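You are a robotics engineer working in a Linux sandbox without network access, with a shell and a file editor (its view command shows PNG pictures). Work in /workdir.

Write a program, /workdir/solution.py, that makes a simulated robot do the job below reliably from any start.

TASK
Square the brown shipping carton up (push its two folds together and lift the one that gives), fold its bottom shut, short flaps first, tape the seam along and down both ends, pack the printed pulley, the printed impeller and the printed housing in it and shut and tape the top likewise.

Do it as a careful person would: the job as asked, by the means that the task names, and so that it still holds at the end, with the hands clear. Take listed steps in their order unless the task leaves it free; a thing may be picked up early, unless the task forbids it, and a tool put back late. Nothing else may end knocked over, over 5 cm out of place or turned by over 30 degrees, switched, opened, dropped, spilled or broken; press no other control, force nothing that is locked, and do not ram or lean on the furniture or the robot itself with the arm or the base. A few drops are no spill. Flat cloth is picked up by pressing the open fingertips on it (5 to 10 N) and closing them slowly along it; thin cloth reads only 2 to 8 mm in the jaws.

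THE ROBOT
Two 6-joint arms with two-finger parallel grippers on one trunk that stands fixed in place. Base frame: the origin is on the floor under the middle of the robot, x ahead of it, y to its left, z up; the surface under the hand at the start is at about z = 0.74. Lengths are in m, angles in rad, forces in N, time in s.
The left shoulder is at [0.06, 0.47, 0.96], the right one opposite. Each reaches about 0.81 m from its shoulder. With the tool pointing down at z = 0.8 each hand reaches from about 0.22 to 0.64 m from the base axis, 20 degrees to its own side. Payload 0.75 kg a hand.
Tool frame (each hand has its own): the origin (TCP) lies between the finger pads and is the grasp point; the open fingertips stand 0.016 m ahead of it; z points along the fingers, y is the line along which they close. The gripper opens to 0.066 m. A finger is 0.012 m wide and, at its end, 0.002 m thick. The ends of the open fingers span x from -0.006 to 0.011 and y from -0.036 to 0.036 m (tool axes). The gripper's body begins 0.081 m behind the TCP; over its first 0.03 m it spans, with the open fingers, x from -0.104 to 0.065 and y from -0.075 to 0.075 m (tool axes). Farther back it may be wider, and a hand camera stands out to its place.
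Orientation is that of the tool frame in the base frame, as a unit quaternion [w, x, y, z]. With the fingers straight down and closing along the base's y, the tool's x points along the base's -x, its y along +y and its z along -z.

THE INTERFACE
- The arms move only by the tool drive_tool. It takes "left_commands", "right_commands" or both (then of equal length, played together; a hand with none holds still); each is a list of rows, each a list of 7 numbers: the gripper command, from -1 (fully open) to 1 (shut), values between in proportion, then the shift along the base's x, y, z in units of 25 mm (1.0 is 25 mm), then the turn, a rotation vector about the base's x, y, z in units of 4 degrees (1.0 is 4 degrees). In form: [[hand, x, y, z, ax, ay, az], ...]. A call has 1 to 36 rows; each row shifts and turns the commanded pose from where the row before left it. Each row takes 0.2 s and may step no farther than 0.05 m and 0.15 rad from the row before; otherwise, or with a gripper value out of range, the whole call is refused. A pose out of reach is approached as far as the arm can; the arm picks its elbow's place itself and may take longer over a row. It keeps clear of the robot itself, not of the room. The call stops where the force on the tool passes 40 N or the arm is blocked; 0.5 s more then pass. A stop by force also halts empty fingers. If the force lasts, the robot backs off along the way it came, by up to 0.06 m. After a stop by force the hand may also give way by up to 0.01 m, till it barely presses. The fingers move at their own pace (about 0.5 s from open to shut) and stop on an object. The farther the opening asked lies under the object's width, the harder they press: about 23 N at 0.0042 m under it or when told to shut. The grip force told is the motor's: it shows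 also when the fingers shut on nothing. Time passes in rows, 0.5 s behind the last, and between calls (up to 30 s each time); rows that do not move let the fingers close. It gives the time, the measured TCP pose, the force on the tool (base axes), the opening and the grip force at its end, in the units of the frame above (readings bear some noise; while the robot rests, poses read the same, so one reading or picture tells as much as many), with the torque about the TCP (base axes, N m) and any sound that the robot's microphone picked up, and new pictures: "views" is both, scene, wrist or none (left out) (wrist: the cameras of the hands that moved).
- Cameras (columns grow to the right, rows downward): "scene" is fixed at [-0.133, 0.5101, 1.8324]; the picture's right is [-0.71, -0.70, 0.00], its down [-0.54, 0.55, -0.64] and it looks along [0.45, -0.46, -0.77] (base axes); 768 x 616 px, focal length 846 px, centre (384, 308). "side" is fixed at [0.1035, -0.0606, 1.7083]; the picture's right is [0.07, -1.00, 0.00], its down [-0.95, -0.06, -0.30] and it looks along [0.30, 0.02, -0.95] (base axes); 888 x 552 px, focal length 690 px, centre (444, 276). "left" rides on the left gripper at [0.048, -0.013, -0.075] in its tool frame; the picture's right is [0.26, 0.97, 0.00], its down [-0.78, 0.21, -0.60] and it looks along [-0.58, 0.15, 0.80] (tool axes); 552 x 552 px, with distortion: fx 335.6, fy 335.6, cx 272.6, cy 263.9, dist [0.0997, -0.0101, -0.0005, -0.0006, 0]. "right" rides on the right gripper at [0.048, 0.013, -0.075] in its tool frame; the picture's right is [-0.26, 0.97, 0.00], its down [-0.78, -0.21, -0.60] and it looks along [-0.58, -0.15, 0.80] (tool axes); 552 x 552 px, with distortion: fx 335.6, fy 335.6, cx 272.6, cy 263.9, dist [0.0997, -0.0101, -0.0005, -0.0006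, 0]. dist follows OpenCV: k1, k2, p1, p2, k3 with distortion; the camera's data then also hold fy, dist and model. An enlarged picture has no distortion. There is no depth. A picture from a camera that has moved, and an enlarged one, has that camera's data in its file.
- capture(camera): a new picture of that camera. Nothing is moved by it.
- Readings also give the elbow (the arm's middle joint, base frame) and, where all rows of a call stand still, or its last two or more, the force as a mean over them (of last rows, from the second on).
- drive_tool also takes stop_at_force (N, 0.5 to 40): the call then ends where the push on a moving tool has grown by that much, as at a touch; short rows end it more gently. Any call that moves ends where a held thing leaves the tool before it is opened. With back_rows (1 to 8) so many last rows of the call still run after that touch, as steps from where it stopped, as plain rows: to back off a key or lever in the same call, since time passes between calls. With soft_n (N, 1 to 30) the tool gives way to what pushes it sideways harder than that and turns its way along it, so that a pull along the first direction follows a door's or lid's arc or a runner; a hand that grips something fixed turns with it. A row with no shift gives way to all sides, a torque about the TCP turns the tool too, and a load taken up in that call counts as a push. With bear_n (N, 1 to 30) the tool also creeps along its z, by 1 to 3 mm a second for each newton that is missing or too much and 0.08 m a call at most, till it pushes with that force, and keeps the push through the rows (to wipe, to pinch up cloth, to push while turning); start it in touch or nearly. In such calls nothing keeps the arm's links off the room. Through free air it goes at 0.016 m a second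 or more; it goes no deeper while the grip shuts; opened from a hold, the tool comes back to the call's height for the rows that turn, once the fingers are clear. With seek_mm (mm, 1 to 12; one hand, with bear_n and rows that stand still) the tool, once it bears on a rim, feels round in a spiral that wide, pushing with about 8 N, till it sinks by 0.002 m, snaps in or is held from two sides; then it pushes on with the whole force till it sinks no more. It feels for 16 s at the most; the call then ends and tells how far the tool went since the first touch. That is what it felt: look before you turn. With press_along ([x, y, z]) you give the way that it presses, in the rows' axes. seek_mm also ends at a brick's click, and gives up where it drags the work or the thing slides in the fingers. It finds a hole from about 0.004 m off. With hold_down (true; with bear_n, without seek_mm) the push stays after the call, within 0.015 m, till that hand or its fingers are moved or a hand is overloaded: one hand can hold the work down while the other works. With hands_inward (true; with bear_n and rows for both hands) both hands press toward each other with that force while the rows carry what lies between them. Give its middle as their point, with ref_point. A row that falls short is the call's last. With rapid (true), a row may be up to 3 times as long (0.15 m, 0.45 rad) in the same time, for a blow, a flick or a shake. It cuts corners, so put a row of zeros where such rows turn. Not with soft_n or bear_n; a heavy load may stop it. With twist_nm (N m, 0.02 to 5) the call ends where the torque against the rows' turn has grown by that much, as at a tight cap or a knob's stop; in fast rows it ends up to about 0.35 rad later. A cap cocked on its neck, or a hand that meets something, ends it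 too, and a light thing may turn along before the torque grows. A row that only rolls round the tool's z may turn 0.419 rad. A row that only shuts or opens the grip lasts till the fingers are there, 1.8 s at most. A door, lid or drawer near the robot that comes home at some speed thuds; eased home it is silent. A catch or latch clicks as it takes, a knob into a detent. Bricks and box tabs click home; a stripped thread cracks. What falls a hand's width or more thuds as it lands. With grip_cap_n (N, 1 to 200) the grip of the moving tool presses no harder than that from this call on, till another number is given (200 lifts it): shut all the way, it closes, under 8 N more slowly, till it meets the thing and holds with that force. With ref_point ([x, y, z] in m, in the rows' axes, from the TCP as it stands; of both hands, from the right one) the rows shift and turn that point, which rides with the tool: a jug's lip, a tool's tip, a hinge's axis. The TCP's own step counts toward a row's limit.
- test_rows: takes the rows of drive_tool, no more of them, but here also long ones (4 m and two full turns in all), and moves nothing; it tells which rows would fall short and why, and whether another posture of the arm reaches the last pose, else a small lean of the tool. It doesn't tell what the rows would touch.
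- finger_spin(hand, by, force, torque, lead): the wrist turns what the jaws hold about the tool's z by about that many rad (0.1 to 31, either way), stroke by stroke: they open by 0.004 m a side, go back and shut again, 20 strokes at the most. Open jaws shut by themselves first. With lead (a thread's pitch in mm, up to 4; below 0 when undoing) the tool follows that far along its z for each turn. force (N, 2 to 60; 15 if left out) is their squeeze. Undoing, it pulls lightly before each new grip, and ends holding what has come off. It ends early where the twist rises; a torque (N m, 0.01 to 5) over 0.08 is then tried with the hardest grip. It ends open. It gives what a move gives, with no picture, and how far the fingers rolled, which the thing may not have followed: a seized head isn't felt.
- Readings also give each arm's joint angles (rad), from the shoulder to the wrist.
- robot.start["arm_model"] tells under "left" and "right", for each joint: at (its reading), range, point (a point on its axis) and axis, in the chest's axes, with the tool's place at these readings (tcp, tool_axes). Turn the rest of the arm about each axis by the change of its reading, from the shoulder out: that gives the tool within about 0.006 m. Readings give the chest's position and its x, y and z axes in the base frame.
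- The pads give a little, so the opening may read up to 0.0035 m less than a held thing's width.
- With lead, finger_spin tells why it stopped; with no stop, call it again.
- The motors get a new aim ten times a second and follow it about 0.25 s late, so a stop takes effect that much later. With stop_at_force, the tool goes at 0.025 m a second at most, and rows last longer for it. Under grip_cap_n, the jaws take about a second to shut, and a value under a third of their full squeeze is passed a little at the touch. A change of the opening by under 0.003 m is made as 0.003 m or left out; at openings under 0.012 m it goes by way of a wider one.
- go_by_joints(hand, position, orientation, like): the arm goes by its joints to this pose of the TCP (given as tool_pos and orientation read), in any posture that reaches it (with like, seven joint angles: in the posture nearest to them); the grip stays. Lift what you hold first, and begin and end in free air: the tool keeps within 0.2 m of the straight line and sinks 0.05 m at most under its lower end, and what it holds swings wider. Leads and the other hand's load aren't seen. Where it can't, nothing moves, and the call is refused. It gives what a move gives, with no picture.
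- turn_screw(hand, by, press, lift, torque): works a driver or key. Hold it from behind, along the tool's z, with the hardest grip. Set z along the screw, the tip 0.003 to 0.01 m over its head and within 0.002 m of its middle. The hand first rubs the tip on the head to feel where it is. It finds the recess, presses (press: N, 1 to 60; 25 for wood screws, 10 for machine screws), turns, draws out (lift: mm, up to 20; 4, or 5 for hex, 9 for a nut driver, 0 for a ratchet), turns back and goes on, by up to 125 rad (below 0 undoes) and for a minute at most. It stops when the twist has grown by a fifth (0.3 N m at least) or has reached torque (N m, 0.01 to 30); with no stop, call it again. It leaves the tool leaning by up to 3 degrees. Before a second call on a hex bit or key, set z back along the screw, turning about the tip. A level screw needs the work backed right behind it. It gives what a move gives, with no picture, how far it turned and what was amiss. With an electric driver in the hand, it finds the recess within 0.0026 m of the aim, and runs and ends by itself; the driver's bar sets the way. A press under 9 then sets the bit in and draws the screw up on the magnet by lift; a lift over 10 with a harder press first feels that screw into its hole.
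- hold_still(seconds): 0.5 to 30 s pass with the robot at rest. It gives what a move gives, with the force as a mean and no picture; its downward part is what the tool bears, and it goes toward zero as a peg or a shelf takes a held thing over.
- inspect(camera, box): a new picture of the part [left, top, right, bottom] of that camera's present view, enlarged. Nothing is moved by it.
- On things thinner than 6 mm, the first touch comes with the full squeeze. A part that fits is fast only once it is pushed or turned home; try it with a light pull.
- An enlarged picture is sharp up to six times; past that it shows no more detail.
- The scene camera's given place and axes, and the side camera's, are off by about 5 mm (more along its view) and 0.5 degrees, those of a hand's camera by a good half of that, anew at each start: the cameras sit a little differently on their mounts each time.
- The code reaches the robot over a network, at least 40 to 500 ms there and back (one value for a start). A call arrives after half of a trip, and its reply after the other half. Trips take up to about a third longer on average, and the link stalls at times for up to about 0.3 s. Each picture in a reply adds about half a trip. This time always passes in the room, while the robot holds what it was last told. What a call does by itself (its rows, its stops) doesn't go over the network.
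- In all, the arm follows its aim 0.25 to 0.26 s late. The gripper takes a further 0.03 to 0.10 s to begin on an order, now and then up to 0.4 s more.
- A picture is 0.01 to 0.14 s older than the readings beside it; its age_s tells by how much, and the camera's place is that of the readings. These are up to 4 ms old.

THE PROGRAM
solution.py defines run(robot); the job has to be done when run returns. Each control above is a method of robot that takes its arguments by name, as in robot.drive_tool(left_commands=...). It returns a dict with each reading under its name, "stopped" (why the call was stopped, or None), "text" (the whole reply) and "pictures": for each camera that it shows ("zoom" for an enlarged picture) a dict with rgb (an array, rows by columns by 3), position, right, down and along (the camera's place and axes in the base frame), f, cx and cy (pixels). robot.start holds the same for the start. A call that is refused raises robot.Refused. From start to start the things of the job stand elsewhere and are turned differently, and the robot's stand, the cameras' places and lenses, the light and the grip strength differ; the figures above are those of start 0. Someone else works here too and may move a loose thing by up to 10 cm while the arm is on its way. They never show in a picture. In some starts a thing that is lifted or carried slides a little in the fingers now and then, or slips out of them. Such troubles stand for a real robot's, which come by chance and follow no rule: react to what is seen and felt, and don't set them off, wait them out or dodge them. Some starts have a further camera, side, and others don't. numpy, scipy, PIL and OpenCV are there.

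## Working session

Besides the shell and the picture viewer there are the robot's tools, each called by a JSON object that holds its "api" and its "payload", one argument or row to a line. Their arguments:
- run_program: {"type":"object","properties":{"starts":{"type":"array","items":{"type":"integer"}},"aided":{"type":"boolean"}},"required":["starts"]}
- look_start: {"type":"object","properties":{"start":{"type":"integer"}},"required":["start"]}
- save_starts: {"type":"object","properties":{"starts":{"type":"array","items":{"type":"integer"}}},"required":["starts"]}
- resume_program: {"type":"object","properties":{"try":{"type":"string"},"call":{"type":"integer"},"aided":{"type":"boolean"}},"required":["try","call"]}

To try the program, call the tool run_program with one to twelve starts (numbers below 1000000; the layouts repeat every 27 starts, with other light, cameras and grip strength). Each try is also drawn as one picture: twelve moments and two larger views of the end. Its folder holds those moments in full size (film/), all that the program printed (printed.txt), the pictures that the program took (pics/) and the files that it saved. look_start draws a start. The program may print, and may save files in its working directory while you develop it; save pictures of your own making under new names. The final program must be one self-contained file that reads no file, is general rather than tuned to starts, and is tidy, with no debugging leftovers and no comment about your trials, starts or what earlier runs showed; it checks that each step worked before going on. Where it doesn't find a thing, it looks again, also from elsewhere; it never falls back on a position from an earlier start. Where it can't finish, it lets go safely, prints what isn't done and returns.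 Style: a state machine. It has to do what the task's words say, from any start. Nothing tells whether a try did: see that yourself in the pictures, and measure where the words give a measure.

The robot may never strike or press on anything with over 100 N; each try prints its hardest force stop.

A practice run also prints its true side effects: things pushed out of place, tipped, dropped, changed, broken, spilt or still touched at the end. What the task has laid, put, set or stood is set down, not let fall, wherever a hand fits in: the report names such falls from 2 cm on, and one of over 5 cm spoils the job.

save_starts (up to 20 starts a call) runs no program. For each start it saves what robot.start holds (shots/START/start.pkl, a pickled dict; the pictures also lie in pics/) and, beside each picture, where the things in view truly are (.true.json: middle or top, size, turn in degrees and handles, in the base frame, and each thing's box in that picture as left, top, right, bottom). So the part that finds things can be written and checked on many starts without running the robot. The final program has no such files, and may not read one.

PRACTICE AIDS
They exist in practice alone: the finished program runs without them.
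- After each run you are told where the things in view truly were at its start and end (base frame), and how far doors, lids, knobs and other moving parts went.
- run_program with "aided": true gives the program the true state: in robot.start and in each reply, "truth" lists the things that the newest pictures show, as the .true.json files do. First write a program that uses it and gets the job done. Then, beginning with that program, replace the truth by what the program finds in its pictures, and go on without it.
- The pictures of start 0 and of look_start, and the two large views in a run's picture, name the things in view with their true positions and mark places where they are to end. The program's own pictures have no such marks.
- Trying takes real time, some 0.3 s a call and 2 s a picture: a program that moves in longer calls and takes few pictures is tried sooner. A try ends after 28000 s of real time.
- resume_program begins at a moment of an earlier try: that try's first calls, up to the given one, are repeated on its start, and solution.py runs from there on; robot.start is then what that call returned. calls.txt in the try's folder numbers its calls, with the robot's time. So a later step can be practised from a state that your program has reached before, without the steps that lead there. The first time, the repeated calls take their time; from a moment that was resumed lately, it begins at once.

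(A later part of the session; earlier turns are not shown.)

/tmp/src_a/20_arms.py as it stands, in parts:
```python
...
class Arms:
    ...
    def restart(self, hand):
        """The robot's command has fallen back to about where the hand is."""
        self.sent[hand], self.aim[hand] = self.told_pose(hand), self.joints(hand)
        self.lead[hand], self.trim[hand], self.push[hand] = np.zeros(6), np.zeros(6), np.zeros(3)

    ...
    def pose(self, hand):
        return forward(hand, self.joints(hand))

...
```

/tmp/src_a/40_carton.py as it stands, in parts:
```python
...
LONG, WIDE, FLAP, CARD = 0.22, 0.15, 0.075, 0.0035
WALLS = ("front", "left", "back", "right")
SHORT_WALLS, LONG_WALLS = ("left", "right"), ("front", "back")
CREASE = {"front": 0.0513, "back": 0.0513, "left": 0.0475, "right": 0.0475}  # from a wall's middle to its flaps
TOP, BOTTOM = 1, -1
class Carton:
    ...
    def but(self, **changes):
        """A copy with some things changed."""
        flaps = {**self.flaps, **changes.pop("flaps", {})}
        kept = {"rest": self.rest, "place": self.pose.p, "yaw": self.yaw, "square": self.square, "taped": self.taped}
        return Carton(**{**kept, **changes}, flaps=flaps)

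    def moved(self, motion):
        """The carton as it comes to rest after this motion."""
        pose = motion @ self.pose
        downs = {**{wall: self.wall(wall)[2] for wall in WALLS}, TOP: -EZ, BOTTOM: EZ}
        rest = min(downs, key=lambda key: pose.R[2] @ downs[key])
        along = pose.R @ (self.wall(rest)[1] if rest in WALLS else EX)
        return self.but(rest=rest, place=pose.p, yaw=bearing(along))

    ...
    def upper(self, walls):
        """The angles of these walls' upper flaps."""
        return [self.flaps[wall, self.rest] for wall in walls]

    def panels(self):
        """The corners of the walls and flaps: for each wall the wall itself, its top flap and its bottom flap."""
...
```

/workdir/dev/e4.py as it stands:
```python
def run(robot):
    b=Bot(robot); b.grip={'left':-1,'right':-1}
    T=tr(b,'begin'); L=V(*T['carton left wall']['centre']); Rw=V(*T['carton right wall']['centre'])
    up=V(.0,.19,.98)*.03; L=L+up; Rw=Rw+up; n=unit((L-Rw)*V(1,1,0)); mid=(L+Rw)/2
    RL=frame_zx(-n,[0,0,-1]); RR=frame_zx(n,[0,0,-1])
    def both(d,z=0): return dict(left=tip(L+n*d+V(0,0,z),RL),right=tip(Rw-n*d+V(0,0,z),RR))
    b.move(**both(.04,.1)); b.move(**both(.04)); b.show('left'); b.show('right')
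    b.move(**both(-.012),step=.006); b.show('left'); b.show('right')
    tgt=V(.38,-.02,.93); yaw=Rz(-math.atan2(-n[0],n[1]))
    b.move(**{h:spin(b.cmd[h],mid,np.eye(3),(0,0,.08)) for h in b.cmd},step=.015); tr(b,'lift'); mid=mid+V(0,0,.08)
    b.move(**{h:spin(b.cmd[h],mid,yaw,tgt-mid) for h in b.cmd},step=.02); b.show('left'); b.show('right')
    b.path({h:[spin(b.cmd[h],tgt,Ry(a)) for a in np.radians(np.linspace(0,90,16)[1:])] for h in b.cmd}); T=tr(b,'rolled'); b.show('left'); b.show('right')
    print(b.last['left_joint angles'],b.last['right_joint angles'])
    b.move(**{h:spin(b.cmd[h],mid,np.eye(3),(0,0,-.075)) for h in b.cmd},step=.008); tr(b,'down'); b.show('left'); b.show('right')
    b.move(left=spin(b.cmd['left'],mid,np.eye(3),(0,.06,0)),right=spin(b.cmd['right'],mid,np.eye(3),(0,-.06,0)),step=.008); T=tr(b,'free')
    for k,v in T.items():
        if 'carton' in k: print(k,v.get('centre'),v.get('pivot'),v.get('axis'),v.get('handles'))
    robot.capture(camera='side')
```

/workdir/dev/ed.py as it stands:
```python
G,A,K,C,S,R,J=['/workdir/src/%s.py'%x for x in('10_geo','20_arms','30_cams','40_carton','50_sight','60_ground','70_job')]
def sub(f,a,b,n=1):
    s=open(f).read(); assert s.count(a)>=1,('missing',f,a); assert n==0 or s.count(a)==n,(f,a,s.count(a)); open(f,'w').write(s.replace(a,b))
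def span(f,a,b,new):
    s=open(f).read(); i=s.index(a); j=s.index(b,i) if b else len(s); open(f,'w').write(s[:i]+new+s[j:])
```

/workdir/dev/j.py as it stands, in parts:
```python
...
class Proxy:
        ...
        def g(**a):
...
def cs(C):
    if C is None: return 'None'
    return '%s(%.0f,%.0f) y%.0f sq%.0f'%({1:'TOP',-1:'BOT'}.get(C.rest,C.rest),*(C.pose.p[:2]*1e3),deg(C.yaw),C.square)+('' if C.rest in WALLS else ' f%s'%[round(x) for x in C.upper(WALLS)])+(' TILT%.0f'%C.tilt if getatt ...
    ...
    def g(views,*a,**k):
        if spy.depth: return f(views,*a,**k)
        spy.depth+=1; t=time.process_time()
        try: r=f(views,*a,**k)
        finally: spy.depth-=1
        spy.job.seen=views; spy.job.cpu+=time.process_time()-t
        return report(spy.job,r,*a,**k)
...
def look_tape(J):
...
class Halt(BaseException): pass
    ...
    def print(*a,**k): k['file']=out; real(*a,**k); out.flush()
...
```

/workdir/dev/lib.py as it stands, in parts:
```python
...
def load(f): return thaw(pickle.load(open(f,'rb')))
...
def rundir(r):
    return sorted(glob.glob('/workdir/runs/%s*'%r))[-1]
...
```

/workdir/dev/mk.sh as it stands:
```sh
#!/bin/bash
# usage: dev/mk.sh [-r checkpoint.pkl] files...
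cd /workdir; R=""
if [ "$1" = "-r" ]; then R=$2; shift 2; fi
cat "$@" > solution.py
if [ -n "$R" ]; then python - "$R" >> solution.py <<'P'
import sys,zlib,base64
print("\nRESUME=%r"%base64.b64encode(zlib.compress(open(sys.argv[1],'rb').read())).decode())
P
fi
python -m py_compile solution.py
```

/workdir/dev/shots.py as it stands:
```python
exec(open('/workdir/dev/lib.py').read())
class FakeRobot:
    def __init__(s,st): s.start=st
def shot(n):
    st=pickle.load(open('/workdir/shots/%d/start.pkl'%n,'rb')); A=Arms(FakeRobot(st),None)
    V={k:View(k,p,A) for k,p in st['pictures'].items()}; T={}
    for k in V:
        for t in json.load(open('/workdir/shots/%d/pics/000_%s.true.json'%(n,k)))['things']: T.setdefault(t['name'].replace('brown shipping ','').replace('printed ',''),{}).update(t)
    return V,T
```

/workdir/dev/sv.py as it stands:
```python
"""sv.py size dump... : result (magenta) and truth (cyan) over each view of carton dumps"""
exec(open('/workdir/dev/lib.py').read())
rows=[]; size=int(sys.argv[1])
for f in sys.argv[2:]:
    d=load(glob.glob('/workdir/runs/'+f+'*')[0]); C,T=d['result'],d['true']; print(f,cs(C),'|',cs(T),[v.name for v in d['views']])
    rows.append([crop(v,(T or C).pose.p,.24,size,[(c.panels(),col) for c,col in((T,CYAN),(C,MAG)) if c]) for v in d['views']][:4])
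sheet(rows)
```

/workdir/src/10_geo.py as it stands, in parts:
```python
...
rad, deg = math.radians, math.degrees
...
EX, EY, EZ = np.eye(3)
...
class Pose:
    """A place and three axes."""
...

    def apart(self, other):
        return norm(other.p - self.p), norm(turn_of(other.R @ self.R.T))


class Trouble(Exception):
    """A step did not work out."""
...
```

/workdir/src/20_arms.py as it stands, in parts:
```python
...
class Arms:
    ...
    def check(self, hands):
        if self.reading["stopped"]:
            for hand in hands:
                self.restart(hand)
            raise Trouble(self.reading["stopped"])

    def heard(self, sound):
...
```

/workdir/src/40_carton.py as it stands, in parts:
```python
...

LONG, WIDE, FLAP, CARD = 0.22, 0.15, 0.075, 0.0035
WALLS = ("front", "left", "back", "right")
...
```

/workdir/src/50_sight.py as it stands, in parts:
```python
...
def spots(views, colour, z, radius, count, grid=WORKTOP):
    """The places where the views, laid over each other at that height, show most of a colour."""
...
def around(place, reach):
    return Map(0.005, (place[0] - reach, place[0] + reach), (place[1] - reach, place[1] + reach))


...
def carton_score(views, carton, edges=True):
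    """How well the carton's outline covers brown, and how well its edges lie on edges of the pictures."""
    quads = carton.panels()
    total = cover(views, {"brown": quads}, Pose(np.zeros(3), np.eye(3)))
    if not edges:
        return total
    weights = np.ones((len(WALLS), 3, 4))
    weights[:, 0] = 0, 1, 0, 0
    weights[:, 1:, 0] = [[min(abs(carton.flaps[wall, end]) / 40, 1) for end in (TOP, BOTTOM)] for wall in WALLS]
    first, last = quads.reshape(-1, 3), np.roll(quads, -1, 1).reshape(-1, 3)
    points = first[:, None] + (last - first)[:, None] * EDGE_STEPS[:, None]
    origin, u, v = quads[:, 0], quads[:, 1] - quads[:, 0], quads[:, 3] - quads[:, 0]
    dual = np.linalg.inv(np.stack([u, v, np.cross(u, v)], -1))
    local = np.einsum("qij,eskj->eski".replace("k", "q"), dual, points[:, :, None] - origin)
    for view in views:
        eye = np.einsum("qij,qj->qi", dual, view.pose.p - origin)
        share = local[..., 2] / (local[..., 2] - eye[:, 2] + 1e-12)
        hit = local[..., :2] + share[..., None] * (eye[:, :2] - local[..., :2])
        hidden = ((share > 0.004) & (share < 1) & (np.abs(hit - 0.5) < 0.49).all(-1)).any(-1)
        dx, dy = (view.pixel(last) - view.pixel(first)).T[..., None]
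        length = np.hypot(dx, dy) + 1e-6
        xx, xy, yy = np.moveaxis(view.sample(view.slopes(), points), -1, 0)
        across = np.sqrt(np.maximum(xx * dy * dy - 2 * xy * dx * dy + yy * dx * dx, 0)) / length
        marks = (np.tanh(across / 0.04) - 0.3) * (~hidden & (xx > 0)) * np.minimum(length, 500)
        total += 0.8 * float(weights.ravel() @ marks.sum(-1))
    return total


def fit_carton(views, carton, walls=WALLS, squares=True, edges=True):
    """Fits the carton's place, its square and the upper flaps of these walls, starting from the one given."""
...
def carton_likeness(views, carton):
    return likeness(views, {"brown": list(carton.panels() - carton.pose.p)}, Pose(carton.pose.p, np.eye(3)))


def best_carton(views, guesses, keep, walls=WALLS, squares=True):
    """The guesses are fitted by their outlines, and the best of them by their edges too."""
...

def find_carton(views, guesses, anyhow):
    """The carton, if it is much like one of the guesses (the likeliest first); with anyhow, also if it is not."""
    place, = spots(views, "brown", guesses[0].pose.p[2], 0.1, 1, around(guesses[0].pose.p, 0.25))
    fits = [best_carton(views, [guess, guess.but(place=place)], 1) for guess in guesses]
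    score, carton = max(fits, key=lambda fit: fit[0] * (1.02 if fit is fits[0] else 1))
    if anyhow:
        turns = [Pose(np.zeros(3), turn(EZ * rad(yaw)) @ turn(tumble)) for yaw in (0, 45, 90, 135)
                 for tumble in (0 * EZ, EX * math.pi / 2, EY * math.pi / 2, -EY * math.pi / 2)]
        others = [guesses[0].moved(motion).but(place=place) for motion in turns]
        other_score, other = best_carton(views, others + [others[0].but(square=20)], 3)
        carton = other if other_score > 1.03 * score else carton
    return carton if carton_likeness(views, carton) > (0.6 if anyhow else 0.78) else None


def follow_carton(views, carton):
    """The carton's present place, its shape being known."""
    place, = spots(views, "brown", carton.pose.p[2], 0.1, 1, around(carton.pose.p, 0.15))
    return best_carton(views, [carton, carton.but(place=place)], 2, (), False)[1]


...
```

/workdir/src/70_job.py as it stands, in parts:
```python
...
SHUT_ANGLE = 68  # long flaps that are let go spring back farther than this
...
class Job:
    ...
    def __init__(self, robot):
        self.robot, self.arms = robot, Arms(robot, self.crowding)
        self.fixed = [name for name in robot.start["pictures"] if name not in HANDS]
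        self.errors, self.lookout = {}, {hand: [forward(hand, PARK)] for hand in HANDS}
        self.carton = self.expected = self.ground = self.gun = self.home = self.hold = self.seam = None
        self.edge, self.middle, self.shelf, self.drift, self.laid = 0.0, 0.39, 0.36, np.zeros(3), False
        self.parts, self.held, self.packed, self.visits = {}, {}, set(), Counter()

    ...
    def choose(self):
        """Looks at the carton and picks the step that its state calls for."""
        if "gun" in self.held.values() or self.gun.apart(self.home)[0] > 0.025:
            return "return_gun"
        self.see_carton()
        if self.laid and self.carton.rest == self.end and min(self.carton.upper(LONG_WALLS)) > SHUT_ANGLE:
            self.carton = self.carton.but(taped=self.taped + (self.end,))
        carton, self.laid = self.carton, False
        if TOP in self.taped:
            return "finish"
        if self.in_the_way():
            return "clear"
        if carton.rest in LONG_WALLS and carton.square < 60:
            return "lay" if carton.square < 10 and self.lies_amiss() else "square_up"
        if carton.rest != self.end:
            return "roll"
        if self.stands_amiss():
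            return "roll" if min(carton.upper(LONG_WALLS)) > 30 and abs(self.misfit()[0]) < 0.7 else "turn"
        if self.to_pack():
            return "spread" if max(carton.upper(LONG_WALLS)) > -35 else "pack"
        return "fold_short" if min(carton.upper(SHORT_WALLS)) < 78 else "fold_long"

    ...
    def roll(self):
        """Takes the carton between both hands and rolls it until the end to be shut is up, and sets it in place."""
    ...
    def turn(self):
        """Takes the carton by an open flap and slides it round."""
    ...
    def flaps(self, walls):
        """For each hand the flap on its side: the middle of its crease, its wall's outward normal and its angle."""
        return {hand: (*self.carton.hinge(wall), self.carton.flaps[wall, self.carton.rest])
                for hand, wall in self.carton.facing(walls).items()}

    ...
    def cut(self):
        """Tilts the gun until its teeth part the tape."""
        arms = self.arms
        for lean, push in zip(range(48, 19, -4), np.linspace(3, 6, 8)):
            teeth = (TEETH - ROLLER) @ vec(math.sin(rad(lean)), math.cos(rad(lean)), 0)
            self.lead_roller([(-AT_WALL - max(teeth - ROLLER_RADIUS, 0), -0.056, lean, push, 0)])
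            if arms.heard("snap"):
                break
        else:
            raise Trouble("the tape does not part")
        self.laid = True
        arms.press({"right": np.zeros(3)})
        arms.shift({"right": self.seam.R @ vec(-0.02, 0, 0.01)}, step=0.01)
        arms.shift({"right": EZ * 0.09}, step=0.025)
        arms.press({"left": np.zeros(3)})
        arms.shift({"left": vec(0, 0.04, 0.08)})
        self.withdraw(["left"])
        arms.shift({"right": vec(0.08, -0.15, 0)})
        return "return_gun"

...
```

View /workdir/runs/062_start123/film.png

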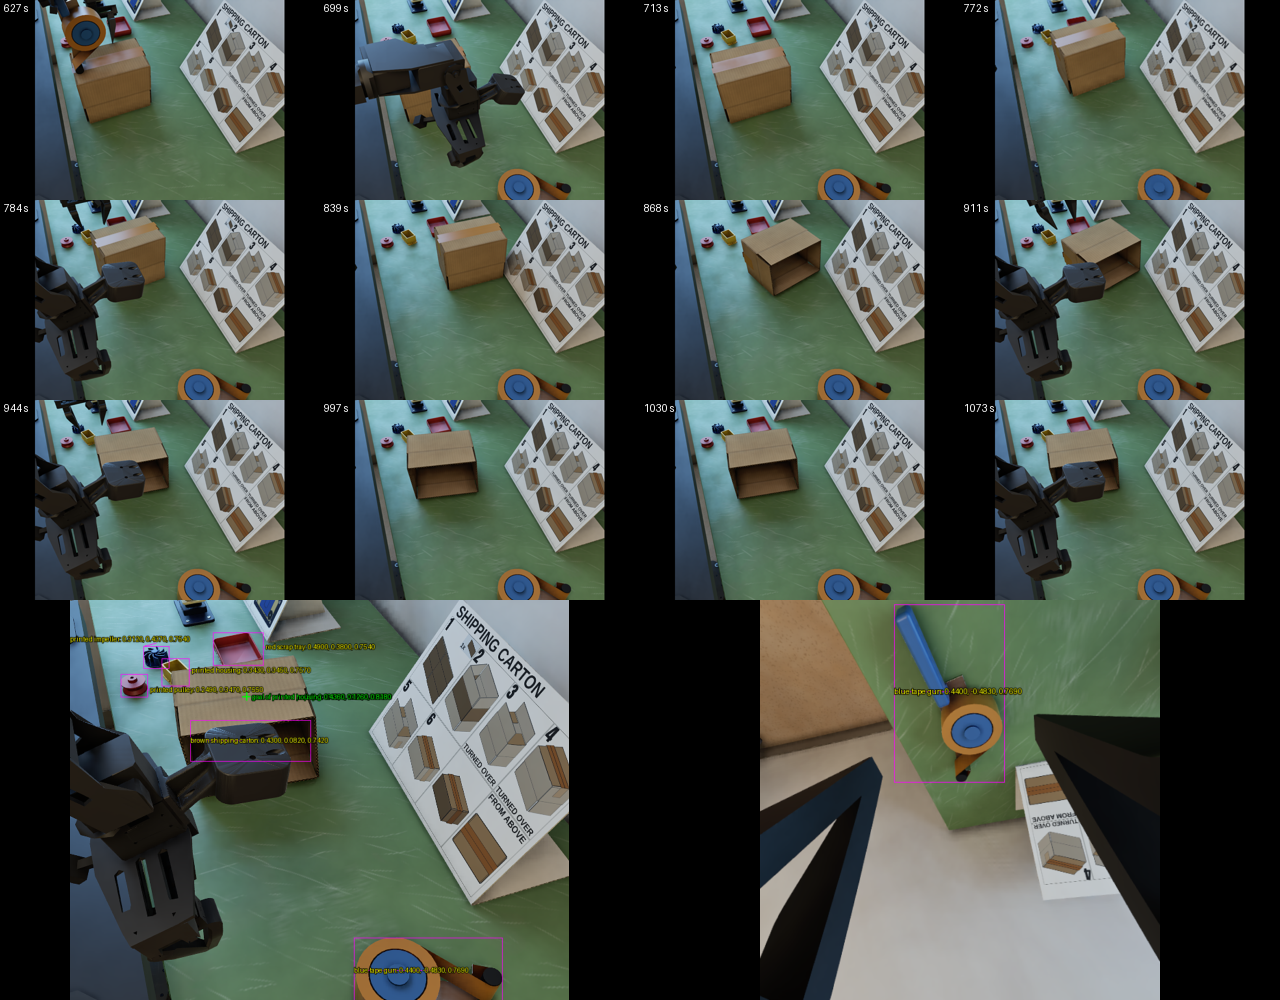

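View /workdir/runs/062_start123/tape_413.png

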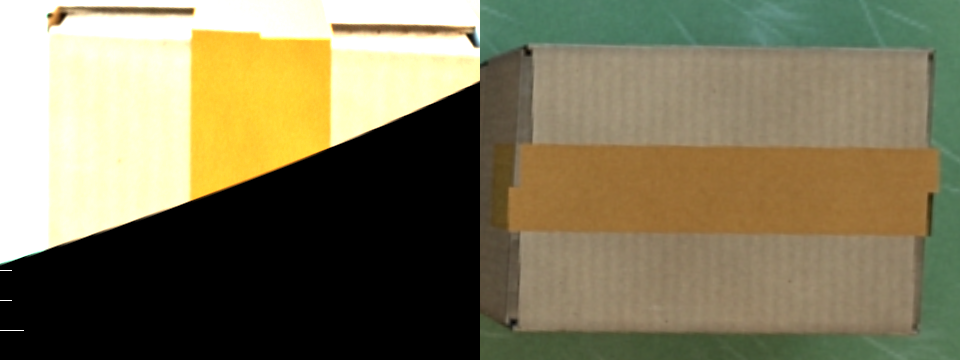

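```bash
cd /workdir; cat dev/lg.py; F=1 python dev/lg.py 062 414 433; grep -n "def flip" -A32 dev/e14.py
```

```text
"""lg.py run first last : the moves of a run"""
exec(open('/workdir/dev/lib.py').read())
L=pickle.load(open(rundir(sys.argv[1])+'/log.pkl','rb')); a,b=map(int,sys.argv[2:4]); hands=sys.argv[4:] or HANDS
for l in L:
    if a<=l['n']<=b:
        r=l['r']; out=[]
        for h in hands:
            P=forward(h,np.delete(r[h+'_joint angles'],2)+l['zero'][h]); G=forward(h,l['aim'][h]); t=P@(EZ*TIP)
            out.append('%s%s m%s g%.0f %s'%(h[0],(t*1e3).round().astype(int),((t-G@(EZ*TIP))*1e3).round().astype(int),r[h+'_finger_gap']*1e3,'P%s F%s'%(l['push'][h].round().astype(int),np.round(r[h+'_ft_force']).astype(int)) if norm(l['push'][h])>.1 or os.environ.get('F') else ''))
        print(' '.join(('%d %s %s %s %s'%(l['n'],l['state'][:2],' '.join(out),(r['stopped'] or '')[:30],r.get('heard') or '')).split()).replace('[ ','['))
414 ro l[409 113 1022] m[46 26 41] g66 P[0 0 0] F[2 -1 3] r[365 -172 980] m[-2 -2 -2] g66 P[0 0 0] F[2 1 4]
415 ro l[410 88 892] m[46 26 41] g66 P[0 0 0] F[-7 4 4] r[368 -146 851] m[2 -1 -1] g66 P[0 0 0] F[-5 -3 5]
418 ro l[411 63 891] m[47 26 40] g66 P[0 0 0] F[-8 6 4] r[368 -121 849] m[2 -1 -2] g66 P[0 0 0] F[-5 -5 5]
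419 ro l[399 51 892] m[35 13 40] g66 P[0 -9 0] F[-1 2 -1] r[358 -110 851] m[-8 10 0] g66 P[0 9 0] F[1 -2 3]
420 ro l[396 50 943] m[32 13 42] g66 P[0 -9 0] F[6 -4 -5] r[351 -109 900] m[-15 11 -1] g66 P[0 9 0] F[6 3 -7]
421 ro l[427 88 974] m[32 10 49] g66 P[0 -9 0] F[-6 2 0] r[379 -64 925] m[-16 14 0] g66 P[0 9 0] F[-6 -4 4]
422 ro l[431 90 969] m[36 12 44] g66 P[0 -9 0] F[10 -4 -5] r[378 -59 929] m[-17 19 4] g66 P[0 9 0] F[2 2 3]
423 ro l[437 134 926] m[42 -14 95] g66 P[0 -9 0] F[1 0 1] r[393 -14 931] m[-2 -6 99] g65 P[0 9 0] F[7 6 -1] stopped in row 6 (right hand):
424 ro l[436 133 926] m[-1 -1 0] g66 P[0 0 0] F[-1 0 -4] r[393 -15 930] m[0 -1 0] g66 P[0 0 0] F[7 4 0]
425 ro l[436 133 926] m[-1 -1 1] g66 P[0 0 0] F[-2 1 -4] r[392 -15 931] m[0 -1 0] g66 P[0 0 0] F[6 3 0]
426 ro l[435 159 933] m[-2 -5 5] g66 P[0 0 0] F[8 -3 -5] r[393 -16 931] m[0 -2 0] g66 P[0 0 0] F[6 3 0]
427 ro l[437 158 1003] m[0 -6 4] g66 P[0 0 0] F[-2 1 -6] r[393 -16 931] m[0 -2 0] g66 P[0 0 0] F[6 3 1]
428 ro l[438 161 1003] m[1 -3 5] g66 P[0 0 0] F[2 -1 3] r[393 -16 930] m[0 -2 0] g66 P[0 0 0] F[6 3 0]
429 ro l[438 161 1003] m[1 -3 5] g66 P[0 0 0] F[3 -1 3] r[393 -16 931] m[1 -2 0] g66 P[0 0 0] F[3 1 -3]
430 ro l[438 161 1002] m[1 -3 4] g66 P[0 0 0] F[2 -1 3] r[393 -16 932] m[1 -2 1] g66 P[0 0 0] F[3 2 -3]
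431 ro l[437 161 1002] m[0 -3 4] g66 P[0 0 0] F[2 -1 2] r[391 -46 933] m[-3 1 4] g66 P[0 0 0] F[7 6 -7]
432 ro l[438 161 1002] m[1 -2 4] g66 P[0 0 0] F[2 -1 2] r[391 -46 1006] m[-3 0 6] g66 P[0 0 0] F[-2 0 -5]
433 ro l[437 161 1001] m[0 -2 3] g66 P[0 0 0] F[3 -1 3] r[392 -46 1002] m[-1 0 1] g66 P[0 0 0] F[-5 -2 2]
1:def flip(J):
2-    A=J.arms; C=J.C; a=unit(C.pose.R[:,1]*vec(1,1,0)*np.sign(C.pose.R[1,1])); m=C.pose.p-EZ*.015
3-    def at(F,d,dip=0):
4-        return {h:tipat(axes(slanted(-SIDE[h]*F.R[:,1],dip),x=F.R[:,2]),F.p+SIDE[h]*F.R[:,1]*(.0785+d)) for h in HANDS}
5-    F=Pose(m,np.column_stack([np.cross(a,EZ),a,EZ])); A.grip.update(left=OPEN,right=OPEN)
6-    A.swing(at(F+EZ*.1,.04,10)); A.move(at(F,.02,10)); A.move(at(F,0,10),step=.008); A.press({h:-SIDE[h]*a*9 for h in HANDS}); show(J,'clamped'); tr(J)
7-    G=Pose(vec(.385,0,TABLE+.185),np.eye(3)); Gs=[Pose(G.p,turn(-EY*t)) for t in np.radians([45,90,135,180])]
8-    A.move(at(F+EZ*.05,0,3),step=.02); A.move(at(G,0,0),step=.02,push={h:-SIDE[h]*EY*9 for h in HANDS}); A.follow({h:[at(g,0,0)[h] for g in Gs] for h in HANDS},twist=.1); show(J,'rolled'); tr(J)
9-    H=Pose(vec(.385,.07,TABLE+.053+.015),Gs[-1].R); A.move(at(H+EZ*.03,0,10),step=.02); A.move(at(H,0,10),step=.008); show(J,'down'); A.press(NONE); A.move(at(H,.03,10),step=.015); A.move(at(H+EZ*.16,.06,20)); look(J,'stands')
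10-def spread(J):
11-    A=J.arms; C=J.C; A.grip.update(left=OPEN,right=OPEN); H=dict(zip(HANDS,ends(C,LONG_WALLS,TOP,lambda h:-h[0][1])))
12-    def at(h,ph,gap=0):
13-        p,o,u=H[h]; o=unit(o*vec(1,1,0)); d,n=flapdirs(o,ph); r=.058
14-        R=axes(slanted(-o,np.interp(-ph,[0,90],[86,65])),x=-np.cross(o,EZ)*SIDE[h]); s=np.sign(-R[:,1]@o)
15-        return tipat(R,p+d*r-n*(CARD/2+gap),vec(0,s*.033,0)),n*.33/r*np.interp(-ph,[0,50],[.5,1])
16-    def go(a,b,k=1,gap=0):
17-        ts=np.linspace(a,b,math.ceil(abs(b-a)/5)+1)
18-        A.follow({h:[at(h,t,gap)[0] for t in ts] for h in HANDS},pushes={h:[at(h,t)[1]*k for t in ts] for h in HANDS}); show(J,str(b)); tr(J)
19-        assert J.C.pose.R[2,2]>.95 and not A.reading['stopped']
20-    A.swing({h:at(h,0,.015)[0]+EZ*.06 for h in HANDS}); A.move({h:at(h,0,.015)[0] for h in HANDS}); A.settle(HANDS); A.move({h:at(h,0)[0] for h in HANDS},step=.006)
21-    for a,b in((0,-30),(-30,-60),(-60,-90)): go(a,b)
22-    go(-88,-40,0,.004); A.shift({h:EZ*.1 for h in HANDS}); look(J,'spread')
23-def peek2(J):
24-    A=J.arms; p,t=vec(.2,-.08,.90),vec(.27,.07,.78); P=Pose(p,axes(t-p,x=-EZ)); P=P.about(p,P.R[:,1]*rad(25)); A.swing({'right':P+EZ*.1}); A.move({'right':P}); snap(J,'right'); A.shift({'right':EZ*.1}); park(J)
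25-def run(robot): run_steps(robot,[peek,flip,peek2,spread])
```

```bash
cd /workdir; F=1 python dev/lg.py 062 396 414 left; python - <<'E'
exec(open('/workdir/dev/lib.py').read())
L=pickle.load(open(rundir('062')+'/log.pkl','rb'))
for l in L:
    if 404<=l['n']<=414:
        r=l['r']; print(l['n'],r['text'][:260].replace('\n',' | '), np.round(r['left_joint angles'],2), l['aim']['left']-l['zero']['left'])
E
```

```text
399 ch l[354 218 1056] m[2 2 5] g66 P[0 0 0] F[2 0 -1]
404 ro l[354 218 1057] m[1 2 5] g66 P[0 0 0] F[1 -2 -1]
409 ro l[234 -35 974] m[45 22 41] g66 P[0 0 0] F[-1 10 -2]
411 ro l[401 239 1088] m[49 24 37] g66 P[0 0 0] F[1 -3 5]
414 ro l[409 113 1022] m[46 26 41] g66 P[0 0 0] F[2 -1 3]
404 clock: 711.3 | left_tool_pos: [0.3505, 0.2342, 1.0641] | left_orientation: [0.126, 0.701, 0.693, -0.113] | left_ft_force: [1.1, -1.6, -0.9] | left_mean force: [1.68, -0.83, -0.69] | left_moment: [-0.01, 0.02, -0.02] | left_finger_gap: 0.0659 | left_finger_force: 0.1 | left_jo [ 0.53 -0.09  0.    1.7   0.29  1.35 -1.09] [ 0.538 -0.078  1.703  0.292  1.345 -1.088]
409 clock: 718.7 | left_tool_pos: [0.226, -0.0323, 0.9967] | left_orientation: [0.345, 0.007, 0.939, 0.012] | left_ft_force: [-1.1, 10.1, -1.7] | left_moment: [0.13, 0.15, -0.03] | left_finger_gap: 0.0659 | left_finger_force: 0.0 | left_joint angles: [1.497, 0.557, 0.0, 1.127,  [ 1.5   0.56  0.    1.13 -0.71  1.46  1.57] [ 1.606  0.666  1.103 -0.77   1.453  1.727]
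411 clock: 724.2 | left_tool_pos: [0.3984, 0.2547, 1.0971] | left_orientation: [0.108, 0.708, 0.692, -0.09] | left_ft_force: [1.2, -2.8, 4.6] | left_moment: [0.15, 0.14, 0.04] | left_finger_gap: 0.0659 | left_finger_force: 0.1 | left_joint angles: [0.447, 0.042, 0.0, 1.424, 0.2 [ 0.45  0.04  0.    1.42  0.24  1.53 -1.14] [ 0.538 -0.078  1.703  0.292  1.345 -1.088]
414 clock: 731.3 | left_tool_pos: [0.3874, 0.1244, 1.0138] | left_orientation: [-0.477, -0.513, 0.564, -0.438] | left_ft_force: [1.7, -1.1, 3.0] | left_moment: [0.05, -0.1, -0.19] | left_finger_gap: 0.0659 | left_finger_force: 0.0 | left_joint angles: [0.408, 0.281, 0.0, 1.958, [0.41 0.28 0.   1.96 1.64 1.22 0.91] [0.537 0.262 2.114 1.763 1.102 0.771]
```

```bash
cd /workdir; python - <<'E'
exec(open('/workdir/dev/lib.py').read())
L=pickle.load(open(rundir('062')+'/log.pkl','rb'))
for l in L:
    if l['n']==409: print(l['r']['text'][-700:]); print([k for k in l['r']])
keys=Counter()
for f in glob.glob('/workdir/runs/0[456]*/log.pkl'):
    for l in pickle.load(open(f,'rb')):
        for k in l['r']:
            if not k.startswith(('left','right','chest','clock','text','stopped','heard')): keys[k,f[14:26],l['state'],l['n'],str(l['r'][k])[:150]]+=1
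for k in list(keys)[:30]: print(k)
E
```

```text
6, 1.567]
left_elbow: [0.0751, 0.261, 1.183]
left hand out of reach, approached as far as the arm can: row 18 (row 18: the arm would meet the other arm; short by 0.024 m and 0.017 rad)
right_tool_pos: [0.1365, -0.0914, 1.0234]
right_orientation: [0.276, -0.229, 0.929, 0.095]
right_ft_force: [1.3, -3.2, -0.9]
right_moment: [-0.09, 0.05, 0.03]
right_finger_gap: 0.0659
right_finger_force: 0.1
right_joint angles: [1.625, -0.103, 0.0, 1.929, -0.585, 1.073, 1.36]
right_elbow: [0.0581, -0.442, 1.2651]
left joints allow a turn about the tool's z of: [4.538, -1.396]
chest position: [-0.0, 0.0, 0.9599]
chest axes: [[1.0, 0.0, 0.0], [0.0, 1.0, 0.0], [0.0, 0.0, 1.0]]
stops so far: 2, the hardest at 41 N
['stopped', 'text', 'clock', 'left_tool_pos', 'left_orientation', 'left_ft_force', 'left_moment', 'left_finger_gap', 'left_finger_force', 'left_joint angles', 'left_elbow', 'left hand out of reach, approached as far as the arm can', 'right_tool_pos', 'right_orientation', 'right_ft_force', 'right_moment', 'right_finger_gap', 'right_finger_force', 'right_joint angles', 'right_elbow', "left joints allow a turn about the tool's z of", 'chest position', 'chest axes', 'stops so far']
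('stops so far', '059_start123', 'tape_far_wall', 313, '2, the hardest at 41 N')
('stops so far', '059_start123', 'tape_far_wall', 315, '2, the hardest at 41 N')
('stops so far', '059_start123', 'tape_far_wall', 317, '2, the hardest at 41 N')
('stops so far', '059_start123', 'tape_far_wall', 319, '2, the hardest at 41 N')
('stops so far', '059_start123', 'tape_far_wall', 321, '2, the hardest at 41 N')
('stops so far', '059_start123', 'tape_far_wall', 323, '2, the hardest at 41 N')
('stops so far', '059_start123', 'tape_far_wall', 325, '2, the hardest at 41 N')
('stops so far', '059_start123', 'tape_far_wall', 327, '2, the hardest at 41 N')
('stops so far', '059_start123', 'tape_seam', 329, '2, the hardest at 41 N')
('stops so far', '059_start123', 'tape_seam', 330, '2, the hardest at 41 N')
('stops so far', '059_start123', 'tape_seam', 331, '2, the hardest at 41 N')
('stops so far', '059_start123', 'tape_seam', 332, '2, the hardest at 41 N')
('stops so far', '059_start123', 'tape_seam', 333, '2, the hardest at 41 N')
('stops so far', '059_start123', 'tape_seam', 334, '2, the hardest at 41 N')
('stops so far', '059_start123', 'tape_seam', 335, '2, the hardest at 41 N')
('stops so far', '059_start123', 'tape_seam', 336, '2, the hardest at 41 N')
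('stops so far', '059_start123', 'tape_seam', 337, '2, the hardest at 41 N')
('stops so far', '059_start123', 'tape_seam', 338, '2, the hardest at 41 N')
('stops so far', '059_start123', 'tape_seam', 339, '2, the hardest at 41 N')
('stops so far', '059_start123', 'tape_seam', 340, '2, the hardest at 41 N')
('stops so far', '059_start123', 'tape_seam', 341, '2, the hardest at 41 N')
('stops so far', '059_start123', 'tape_seam', 342, '2, the hardest at 41 N')
('stops so far', '059_start123', 'tape_seam', 343, '2, the hardest at 41 N')
('stops so far', '059_start123', 'tape_seam', 344, '2, the hardest at 41 N')
('stops so far', '059_start123', 'tape_seam', 345, '2, the hardest at 41 N')
('stops so far', '059_start123', 'tape_seam', 346, '2, the hardest at 41 N')
('stops so far', '059_start123', 'tape_seam', 347, '2, the hardest at 41 N')
('stops so far', '059_start123', 'tape_seam', 348, '2, the hardest at 41 N')
('stops so far', '059_start123', 'tape_near_wall', 349, '2, the hardest at 41 N')
('stops so far', '059_start123', 'tape_near_wall', 351, '2, the hardest at 41 N')
```

```bash
cd /workdir; python - <<'E'
exec(open('/workdir/dev/lib.py').read())
for f in sorted(glob.glob('/workdir/runs/0[456]*/log.pkl')):
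    for l in pickle.load(open(f,'rb')):
        for k in l['r']:
            if ' ' in k and not k.endswith(('angles','mean force','chest position','chest axes','so far','z of')): print(f[14:26],l['state'],l['n'],k[:22],str(l['r'][k])[:110])
E
```

```text
Traceback (most recent call last):
  File "<stdin>", line 5, in <module>
KeyError: 'state'
```

```bash
cd /workdir; python - <<'E'
exec(open('/workdir/dev/lib.py').read())
for f in sorted(glob.glob('/workdir/runs/04[6-9]*/log.pkl')+glob.glob('/workdir/runs/0[56]*/log.pkl')):
    for l in pickle.load(open(f,'rb')):
        if 'r' not in l: continue
        for k in l['r']:
            if ' ' in k and not k.endswith(('angles','mean force','chest position','chest axes','so far','z of')): print(f[14:26],l.get('state'),l['n'],k[:22],str(l['r'][k])[:110])
E
```

```text
050_start114 lay 138 stopped in row 2 (righ the force on the tool passed its limit at 40 N (the readings are from after the stop); the commanded pose is n
050_start114 lay 160 stopped in row 3 (righ the force on the tool passed its limit at 49 N (the readings are from after the stop); the commanded pose is n
050_start114 lay 182 stopped in row 3 (righ the force on the tool passed its limit at 47 N (the readings are from after the stop); the commanded pose is n
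050_start114 lay 203 stopped in row 4 (righ the force on the tool passed its limit at 40 N (the readings are from after the stop); the commanded pose is n
050_start114 lay 225 stopped in row 3 (righ the force on the tool passed its limit at 48 N (the readings are from after the stop); the commanded pose is n
050_start114 lay 246 stopped in row 4 (righ the force on the tool passed its limit at 40 N (the readings are from after the stop); the commanded pose is n
050_start117 square_up 138 stopped in row 4 (righ the force on the tool passed its limit at 40 N (the readings are from after the stop); the commanded pose is n
050_start117 square_up 287 stopped in row 2 (righ the force on the tool passed its limit at 40 N (the readings are from after the stop); the commanded pose is n
050_start123 lay 117 stopped in row 3 (righ the force on the tool passed its limit at 41 N (the readings are from after the stop); the commanded pose is n
050_start123 lay 139 stopped in row 4 (righ the force on the tool passed its limit at 40 N (the readings are from after the stop); the commanded pose is n
059_start123 choose 397 left hand out of reach row 18 (row 18: the arm would meet the other arm; short by 0.02 m and 0.017 rad)
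062_start123 roll 409 left hand out of reach row 18 (row 18: the arm would meet the other arm; short by 0.024 m and 0.017 rad)
062_start123 roll 423 stopped in row 6 (righ the force on the tool passed its limit at 40 N (the readings are from after the stop); the commanded pose is n
```

```bash
cd /workdir; export OMP_NUM_THREADS=1; cat > /tmp/e.py <<'E'
exec(open('/workdir/dev/ed.py').read())
sub(A,'''        if self.reading["stopped"]:
            for hand in hands:
                self.restart(hand)
            raise Trouble(self.reading["stopped"])
''','''        fault = self.reading["stopped"] or next((key for key in self.reading if "out of reach" in key), None)
        if fault:
            for hand in hands:
                self.restart(hand)
            raise Trouble(fault)
''')
E
python /tmp/e.py; cat > /tmp/t.py <<'E'
exec(open('/workdir/dev/lib.py').read())
import time
for n in (403,438,452,480,498,540):
    d=load('runs/062_start123/cfind_%d.pkl'%n); V=d['views']; T=d['true'].but(taped=(BOTTOM,) if n>403 else ()); C=d['result']
    t=time.time(); T2=fit_carton(V,T)[1]
    print(n,[ (round(carton_score(V,c,False)),round(carton_score(V,c)),round(carton_likeness(V,c),2)) for c in (C,T2)],cs(T2),cs(find_carton(V,d['args'][0],True)),round(time.time()-t))
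E
python /tmp/t.py; python dev/sv.py 400 062*/cfind_438 062*/cfind_480
```

```text
403 [(144151, 163847, 0.96), (143811, 163786, 0.96)] BOT(365,-41) y1 sq88 f[78, 92, 79, 92] BOT(365,-41) y1 sq88 f[77, 92, 80, 92] 10
438 [(130027, 144807, 0.94), (132034, 148112, 0.95)] BOT(458,67) y8 sq88 f[90, 90, 90, 90] TOP(456,63) y-173 sq92 f[-4, 0, 3, -2] 11
452 [(117003, 131717, 0.94), (118657, 135990, 0.97)] BOT(510,69) y-0 sq88 f[90, 90, 90, 90] TOP(509,61) y-180 sq93 f[-6, -1, 7, -2] 12
480 [(114832, 118793, 0.9), (121404, 138717, 0.98)] front(494,87) y18 sq88 back(493,86) y17 sq88 10
498 [(116055, 120543, 0.92), (122556, 140426, 0.98)] front(494,87) y18 sq88 back(494,88) y18 sq88 10
540 [(123131, 131053, 0.86), (133375, 154805, 0.96)] front(432,69) y-12 sq88 back(415,-3) y169 sq92 10
062*/cfind_438 TOP(456,63) y-173 sq92 f[-4, 0, 3, -2] | BOT(454,73) y8 sq88 f[90, 91, 90, 92] ['left', 'right', 'scene', 'side']
062*/cfind_480 TOP(502,60) y-163 sq90 f[-1, -2, -14, 14] | front(490,93) y18 sq88 ['left', 'right', 'scene', 'side']
```

View /tmp/o.png

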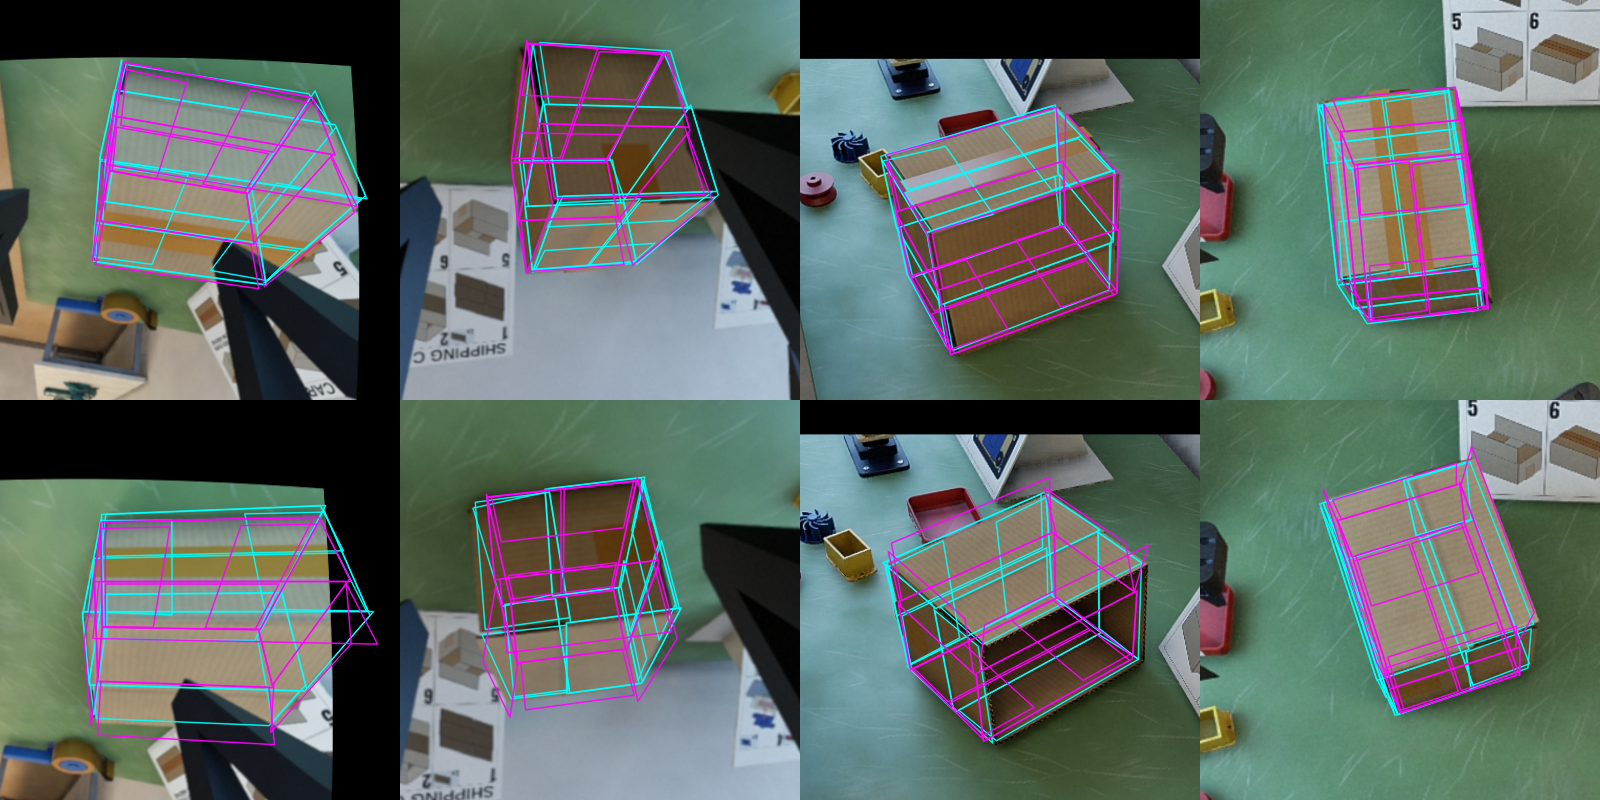

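```bash
cd /workdir; export OMP_NUM_THREADS=1; cat > /tmp/e.py <<'E'
exec(open('/workdir/dev/ed.py').read())
sub(C,"LONG, WIDE, FLAP, CARD = 0.22, 0.15, 0.075, 0.0035","LONG, WIDE, FLAP, CARD, TAPE = 0.22, 0.15, 0.075, 0.0035, 0.048")
sub(C,'''    def apart(self, other):''','''    def edges(self):
        """The lines that show on the carton and its tape, as pairs of points, and how clearly each does."""
        quads, weights = self.panels(), np.ones((len(WALLS), 3, 4))
        weights[:, 0] = 0, 1, 0, 0
        weights[:, 1:, 0] = [[min(abs(self.flaps[wall, end]) / 40, 1) for end in (TOP, BOTTOM)] for wall in WALLS]
        weights[:, 1:, 2] = [end not in self.taped for end in (TOP, BOTTOM)]
        lines, weights = list(np.stack([quads, np.roll(quads, -1, 1)], 2).reshape(-1, 2, 3)), list(weights.ravel())
        x, z = LONG / 2 + 2 * CARD, CREASE["front"] + CARD
        for end, y in itertools.product(self.taped, (-TAPE / 2, TAPE / 2)):
            run = self.pose @ np.array([[-x, y, 0], [-x, y, z * end], [x, y, z * end], [x, y, 0]])
            lines += list(zip(run, run[1:]))
            weights += [1, 1.5, 1]
        return np.array(lines), np.array(weights)

    def apart(self, other):''')
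span(S,"    weights = np.ones((len(WALLS), 3, 4))","    points = first","""    lines, weights = carton.edges()
    first, last = lines[:, 0], lines[:, 1]
""")
sub(S,"weights.ravel() @","weights @")
sub(S,'''np.einsum("qij,eskj->eski".replace("k", "q"), dual''','''np.einsum("qij,esqj->esqi", dual''')
span(S,"def find_carton(","def follow_carton",'''def find_carton(views, guesses, anyhow):
    """The carton, if it is much like one of the guesses (the likeliest first); with anyhow, also if it is not."""
    place, = spots(views, "brown", guesses[0].pose.p[2], 0.1, 1, around(guesses[0].pose.p, 0.25))
    fits = [best_carton(views, [guess, guess.but(place=place)], 1) for guess in guesses]
    score, carton = max(fits, key=lambda fit: fit[0] * (1.02 if fit is fits[0] else 1))
    if anyhow or carton.square > 20 and carton.apart(guesses[0]) > 0.04:
        turns = [Pose(np.zeros(3), turn(EZ * rad(yaw)) @ turn(axis * math.pi / 2)) for yaw in (0, 45, 90, 135)
                 for axis in (0 * EX, EX, -EX, EY, -EY, 2 * EX)]
        others = [guesses[0].moved(motion).but(place=place) for motion in turns]
        other_score, other = best_carton(views, others + [others[0].but(square=20)], 5)
        carton = other if other_score > 1.03 * score else carton
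    return carton if carton_likeness(views, carton) > (0.6 if anyhow else 0.78) else None


''')
sub(J,"""        if self.laid and self.carton.rest == self.end and min(self.carton.upper(LONG_WALLS)) > SHUT_ANGLE:
            self.carton = self.carton.but(taped=self.taped + (self.end,))
        carton, self.laid = self.carton, False
""","""        carton = self.carton
""")
sub(J,"self.edge, self.middle, self.shelf, self.drift, self.laid = 0.0, 0.39, 0.36, np.zeros(3), False","self.edge, self.middle, self.shelf, self.drift = 0.0, 0.39, 0.36, np.zeros(3)")
sub(J,"        self.laid = True\n","        self.expected = self.carton.but(taped=self.taped + (self.end,))\n")
E
python /tmp/e.py; cat > /tmp/t.py <<'E'
exec(open('/workdir/dev/lib.py').read())
import time
d=load('runs/062_start123/cfind_403.pkl'); V=d['views']; g=d['args'][0][0]
for c in (g.but(taped=(BOTTOM,)),g): s,c=fit_carton(V,c); print(round(s),cs(c))
for n in (438,452,480,540):
    d=load('runs/062_start123/cfind_%d.pkl'%n); V=d['views']; T=d['true'].but(taped=(BOTTOM,) if n>403 else ()); C=d['result']
    t=time.time(); T2=fit_carton(V,T)[1]
    print(n,[ (round(carton_score(V,c,False)),round(carton_score(V,c)),round(carton_likeness(V,c),2)) for c in (C,T2)],cs(T2),cs(find_carton(V,d['args'][0],False)),round(time.time()-t))
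E
python /tmp/t.py; grep -n "laid" dev/dry.py
```

```text
172107 BOT(365,-41) y1 sq88 f[90, 90, 90, 90]
163497 BOT(365,-41) y1 sq88 f[77, 92, 80, 92]
438 [(130027, 145450, 0.94), (132034, 158196, 0.95)] BOT(458,67) y8 sq88 f[90, 90, 90, 90] BOT(458,67) y7 sq88 f[90, 90, 90, 90] 12
452 [(117003, 131123, 0.94), (118828, 146599, 0.97)] BOT(510,68) y-0 sq88 f[90, 90, 90, 90] BOT(511,68) y179 sq88 f[90, 90, 90, 90] 14
480 [(114832, 119331, 0.9), (121333, 144227, 0.97)] front(494,86) y18 sq88 back(493,85) y17 sq88 13
540 [(123131, 131234, 0.86), (133368, 159124, 0.96)] front(431,68) y-12 sq88 front(431,68) y-12 sq88 14
```

```bash
cd /workdir; cat > dev/x.py <<'E'
FIX=False; MAXT=3
def STOP(J,name):
    if name=='finish': look_tape(J)
    return J.visits[name,len(J.taped)]>4 and name!='choose'
E
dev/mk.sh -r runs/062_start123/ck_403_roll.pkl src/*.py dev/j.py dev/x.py
```

```text
(no output)
```

{"api": "resume_program", "payload": {
  "try": "062_start123",
  "call": 403,
  "aided": true
}}

```text
start 123: the program ran to its end; ended at 1544 s after 444 calls; force stops 0; side effects: none; picture: runs/063_start123/film.png
truly, at the start (base frame, m): brown shipping carton middle [0.37, -0.095, 0.742], turned -90.0 degrees; printed pulley middle [0.282, 0.121, 0.755], turned -2.0 degrees; brown shipping carton inside top [0.325, -0.095, 0.818], turned -90.0 degrees; printed impeller middle [0.585, 0.117, 0.754], turned 124.0 degrees; printed housing middle [0.429, 0.256, 0.757], turned -140.0 degrees; brown shipping carton back wall middle [0.37, -0.245, 0.751], turned to 178.0 degrees (shut 90.0, open 0.0); brown shipping carton right wall middle [0.37, -0.28, 0.744], turned to 2.0 degrees (shut 90.0, open 0.0); brown shipping carton back bottom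 flap middle [0.281, -0.245, 0.751], turned to 0.0 degrees (shut 90.0, open 0.0); brown shipping carton back top flap middle [0.459, -0.245, 0.751], turned to 0.0 degrees (shut 90.0, open 0.0); brown shipping carton right bottom flap middle [0.285, -0.28, 0.744], turned to -0.0 degrees (shut 90.0, open 0.0); brown shipping carton right top flap middle [0.455, -0.28, 0.744], turned to -0.0 degrees (shut 90.0, open 0.0); brown shipping carton left wall middle [0.37, -0.06, 0.748], turned to 2.0 degrees (shut 90.0, open 0.0); brown shipping carton front bottom flap middle [0.281, -0.095, 0.742], turned to 0.0 degrees (shut 90.0, open 0.0); brown shipping carton front top flap middle [0.459, -0.095, 0.742], turned to 0.0 degrees (shut 90.0, open 0.0); brown shipping carton left bottom flap middle [0.285, -0.06, 0.748], turned to 0.0 degrees (shut 90.0, open 0.0); brown shipping carton left top flap middle [0.455, -0.06, 0.748], turned to 0.0 degrees (shut 90.0, open 0.0)
truly, at the end (base frame, m): brown shipping carton middle [0.372, -0.106, 0.793], turned 180.0 degrees; brown shipping carton right top flap middle [0.295, -0.027, 0.839], turned to 91.0 degrees (shut 90.0, open 0.0); brown shipping carton right wall middle [0.257, -0.028, 0.793], turned to 87.4 degrees (shut 90.0, open 0.0); brown shipping carton back top flap middle [0.366, 0.01, 0.843], turned to 90.3 degrees (shut 90.0, open 0.0); brown shipping carton front top flap middle [0.372, -0.067, 0.843], turned to 90.2 degrees (shut 90.0, open 0.0); brown shipping carton back wall middle [0.366, 0.048, 0.792], turned to 92.6 degrees (shut 90.0, open 0.0); brown shipping carton left top flap middle [0.443, -0.031, 0.839], turned to 90.2 degrees (shut 90.0, open 0.0); brown shipping carton back bottom flap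 middle [0.366, 0.009, 0.742], turned to 89.8 degrees (shut 90.0, open 0.0); brown shipping carton front bottom flap middle [0.372, -0.068, 0.742], turned to 89.9 degrees (shut 90.0, open 0.0); brown shipping carton left wall middle [0.481, -0.029, 0.793], turned to 87.4 degrees (shut 90.0, open 0.0)
truly, parts that move: brown shipping carton back wall turns from 90 (shut) to 0 (open) degrees: 178 at the start, 92.4 to 178 on the way, 92.6 at the end; brown shipping carton right wall turns from 90 (shut) to 0 (open) degrees: 2 at the start, 2 to 87.6 on the way, 87.4 at the end; brown shipping carton back bottom flap turns from 90 (shut) to 0 (open) degrees: 0 at the start, 0 to 90.1 on the way, 89.8 at the end; brown shipping carton back top flap turns from 90 (shut) to 0 (open) degrees: 0 at the start, -92.3 to 90.4 on the way, 90.3 at the end; brown shipping carton right bottom flap turns from 90 (shut) to 0 (open) degrees: -0 at the start, -0 to 92.3 on the way, 89.7 at the end; brown shipping carton right top flap turns from 90 (shut) to 0 (open) degrees: -0 at the start, -0 to 171.7 on the way, 91 at the end; brown shipping carton left wall turns from 90 (shut) to 0 (open) degrees: 2 at the start, 2 to 87.6 on the way, 87.4 at the end; brown shipping carton front bottom flap turns from 90 (shut) to 0 (open) degrees: 0 at the start, 0 to 90.3 on the way, 89.9 at the end
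END choose #847 t=1544 troubles 3
```

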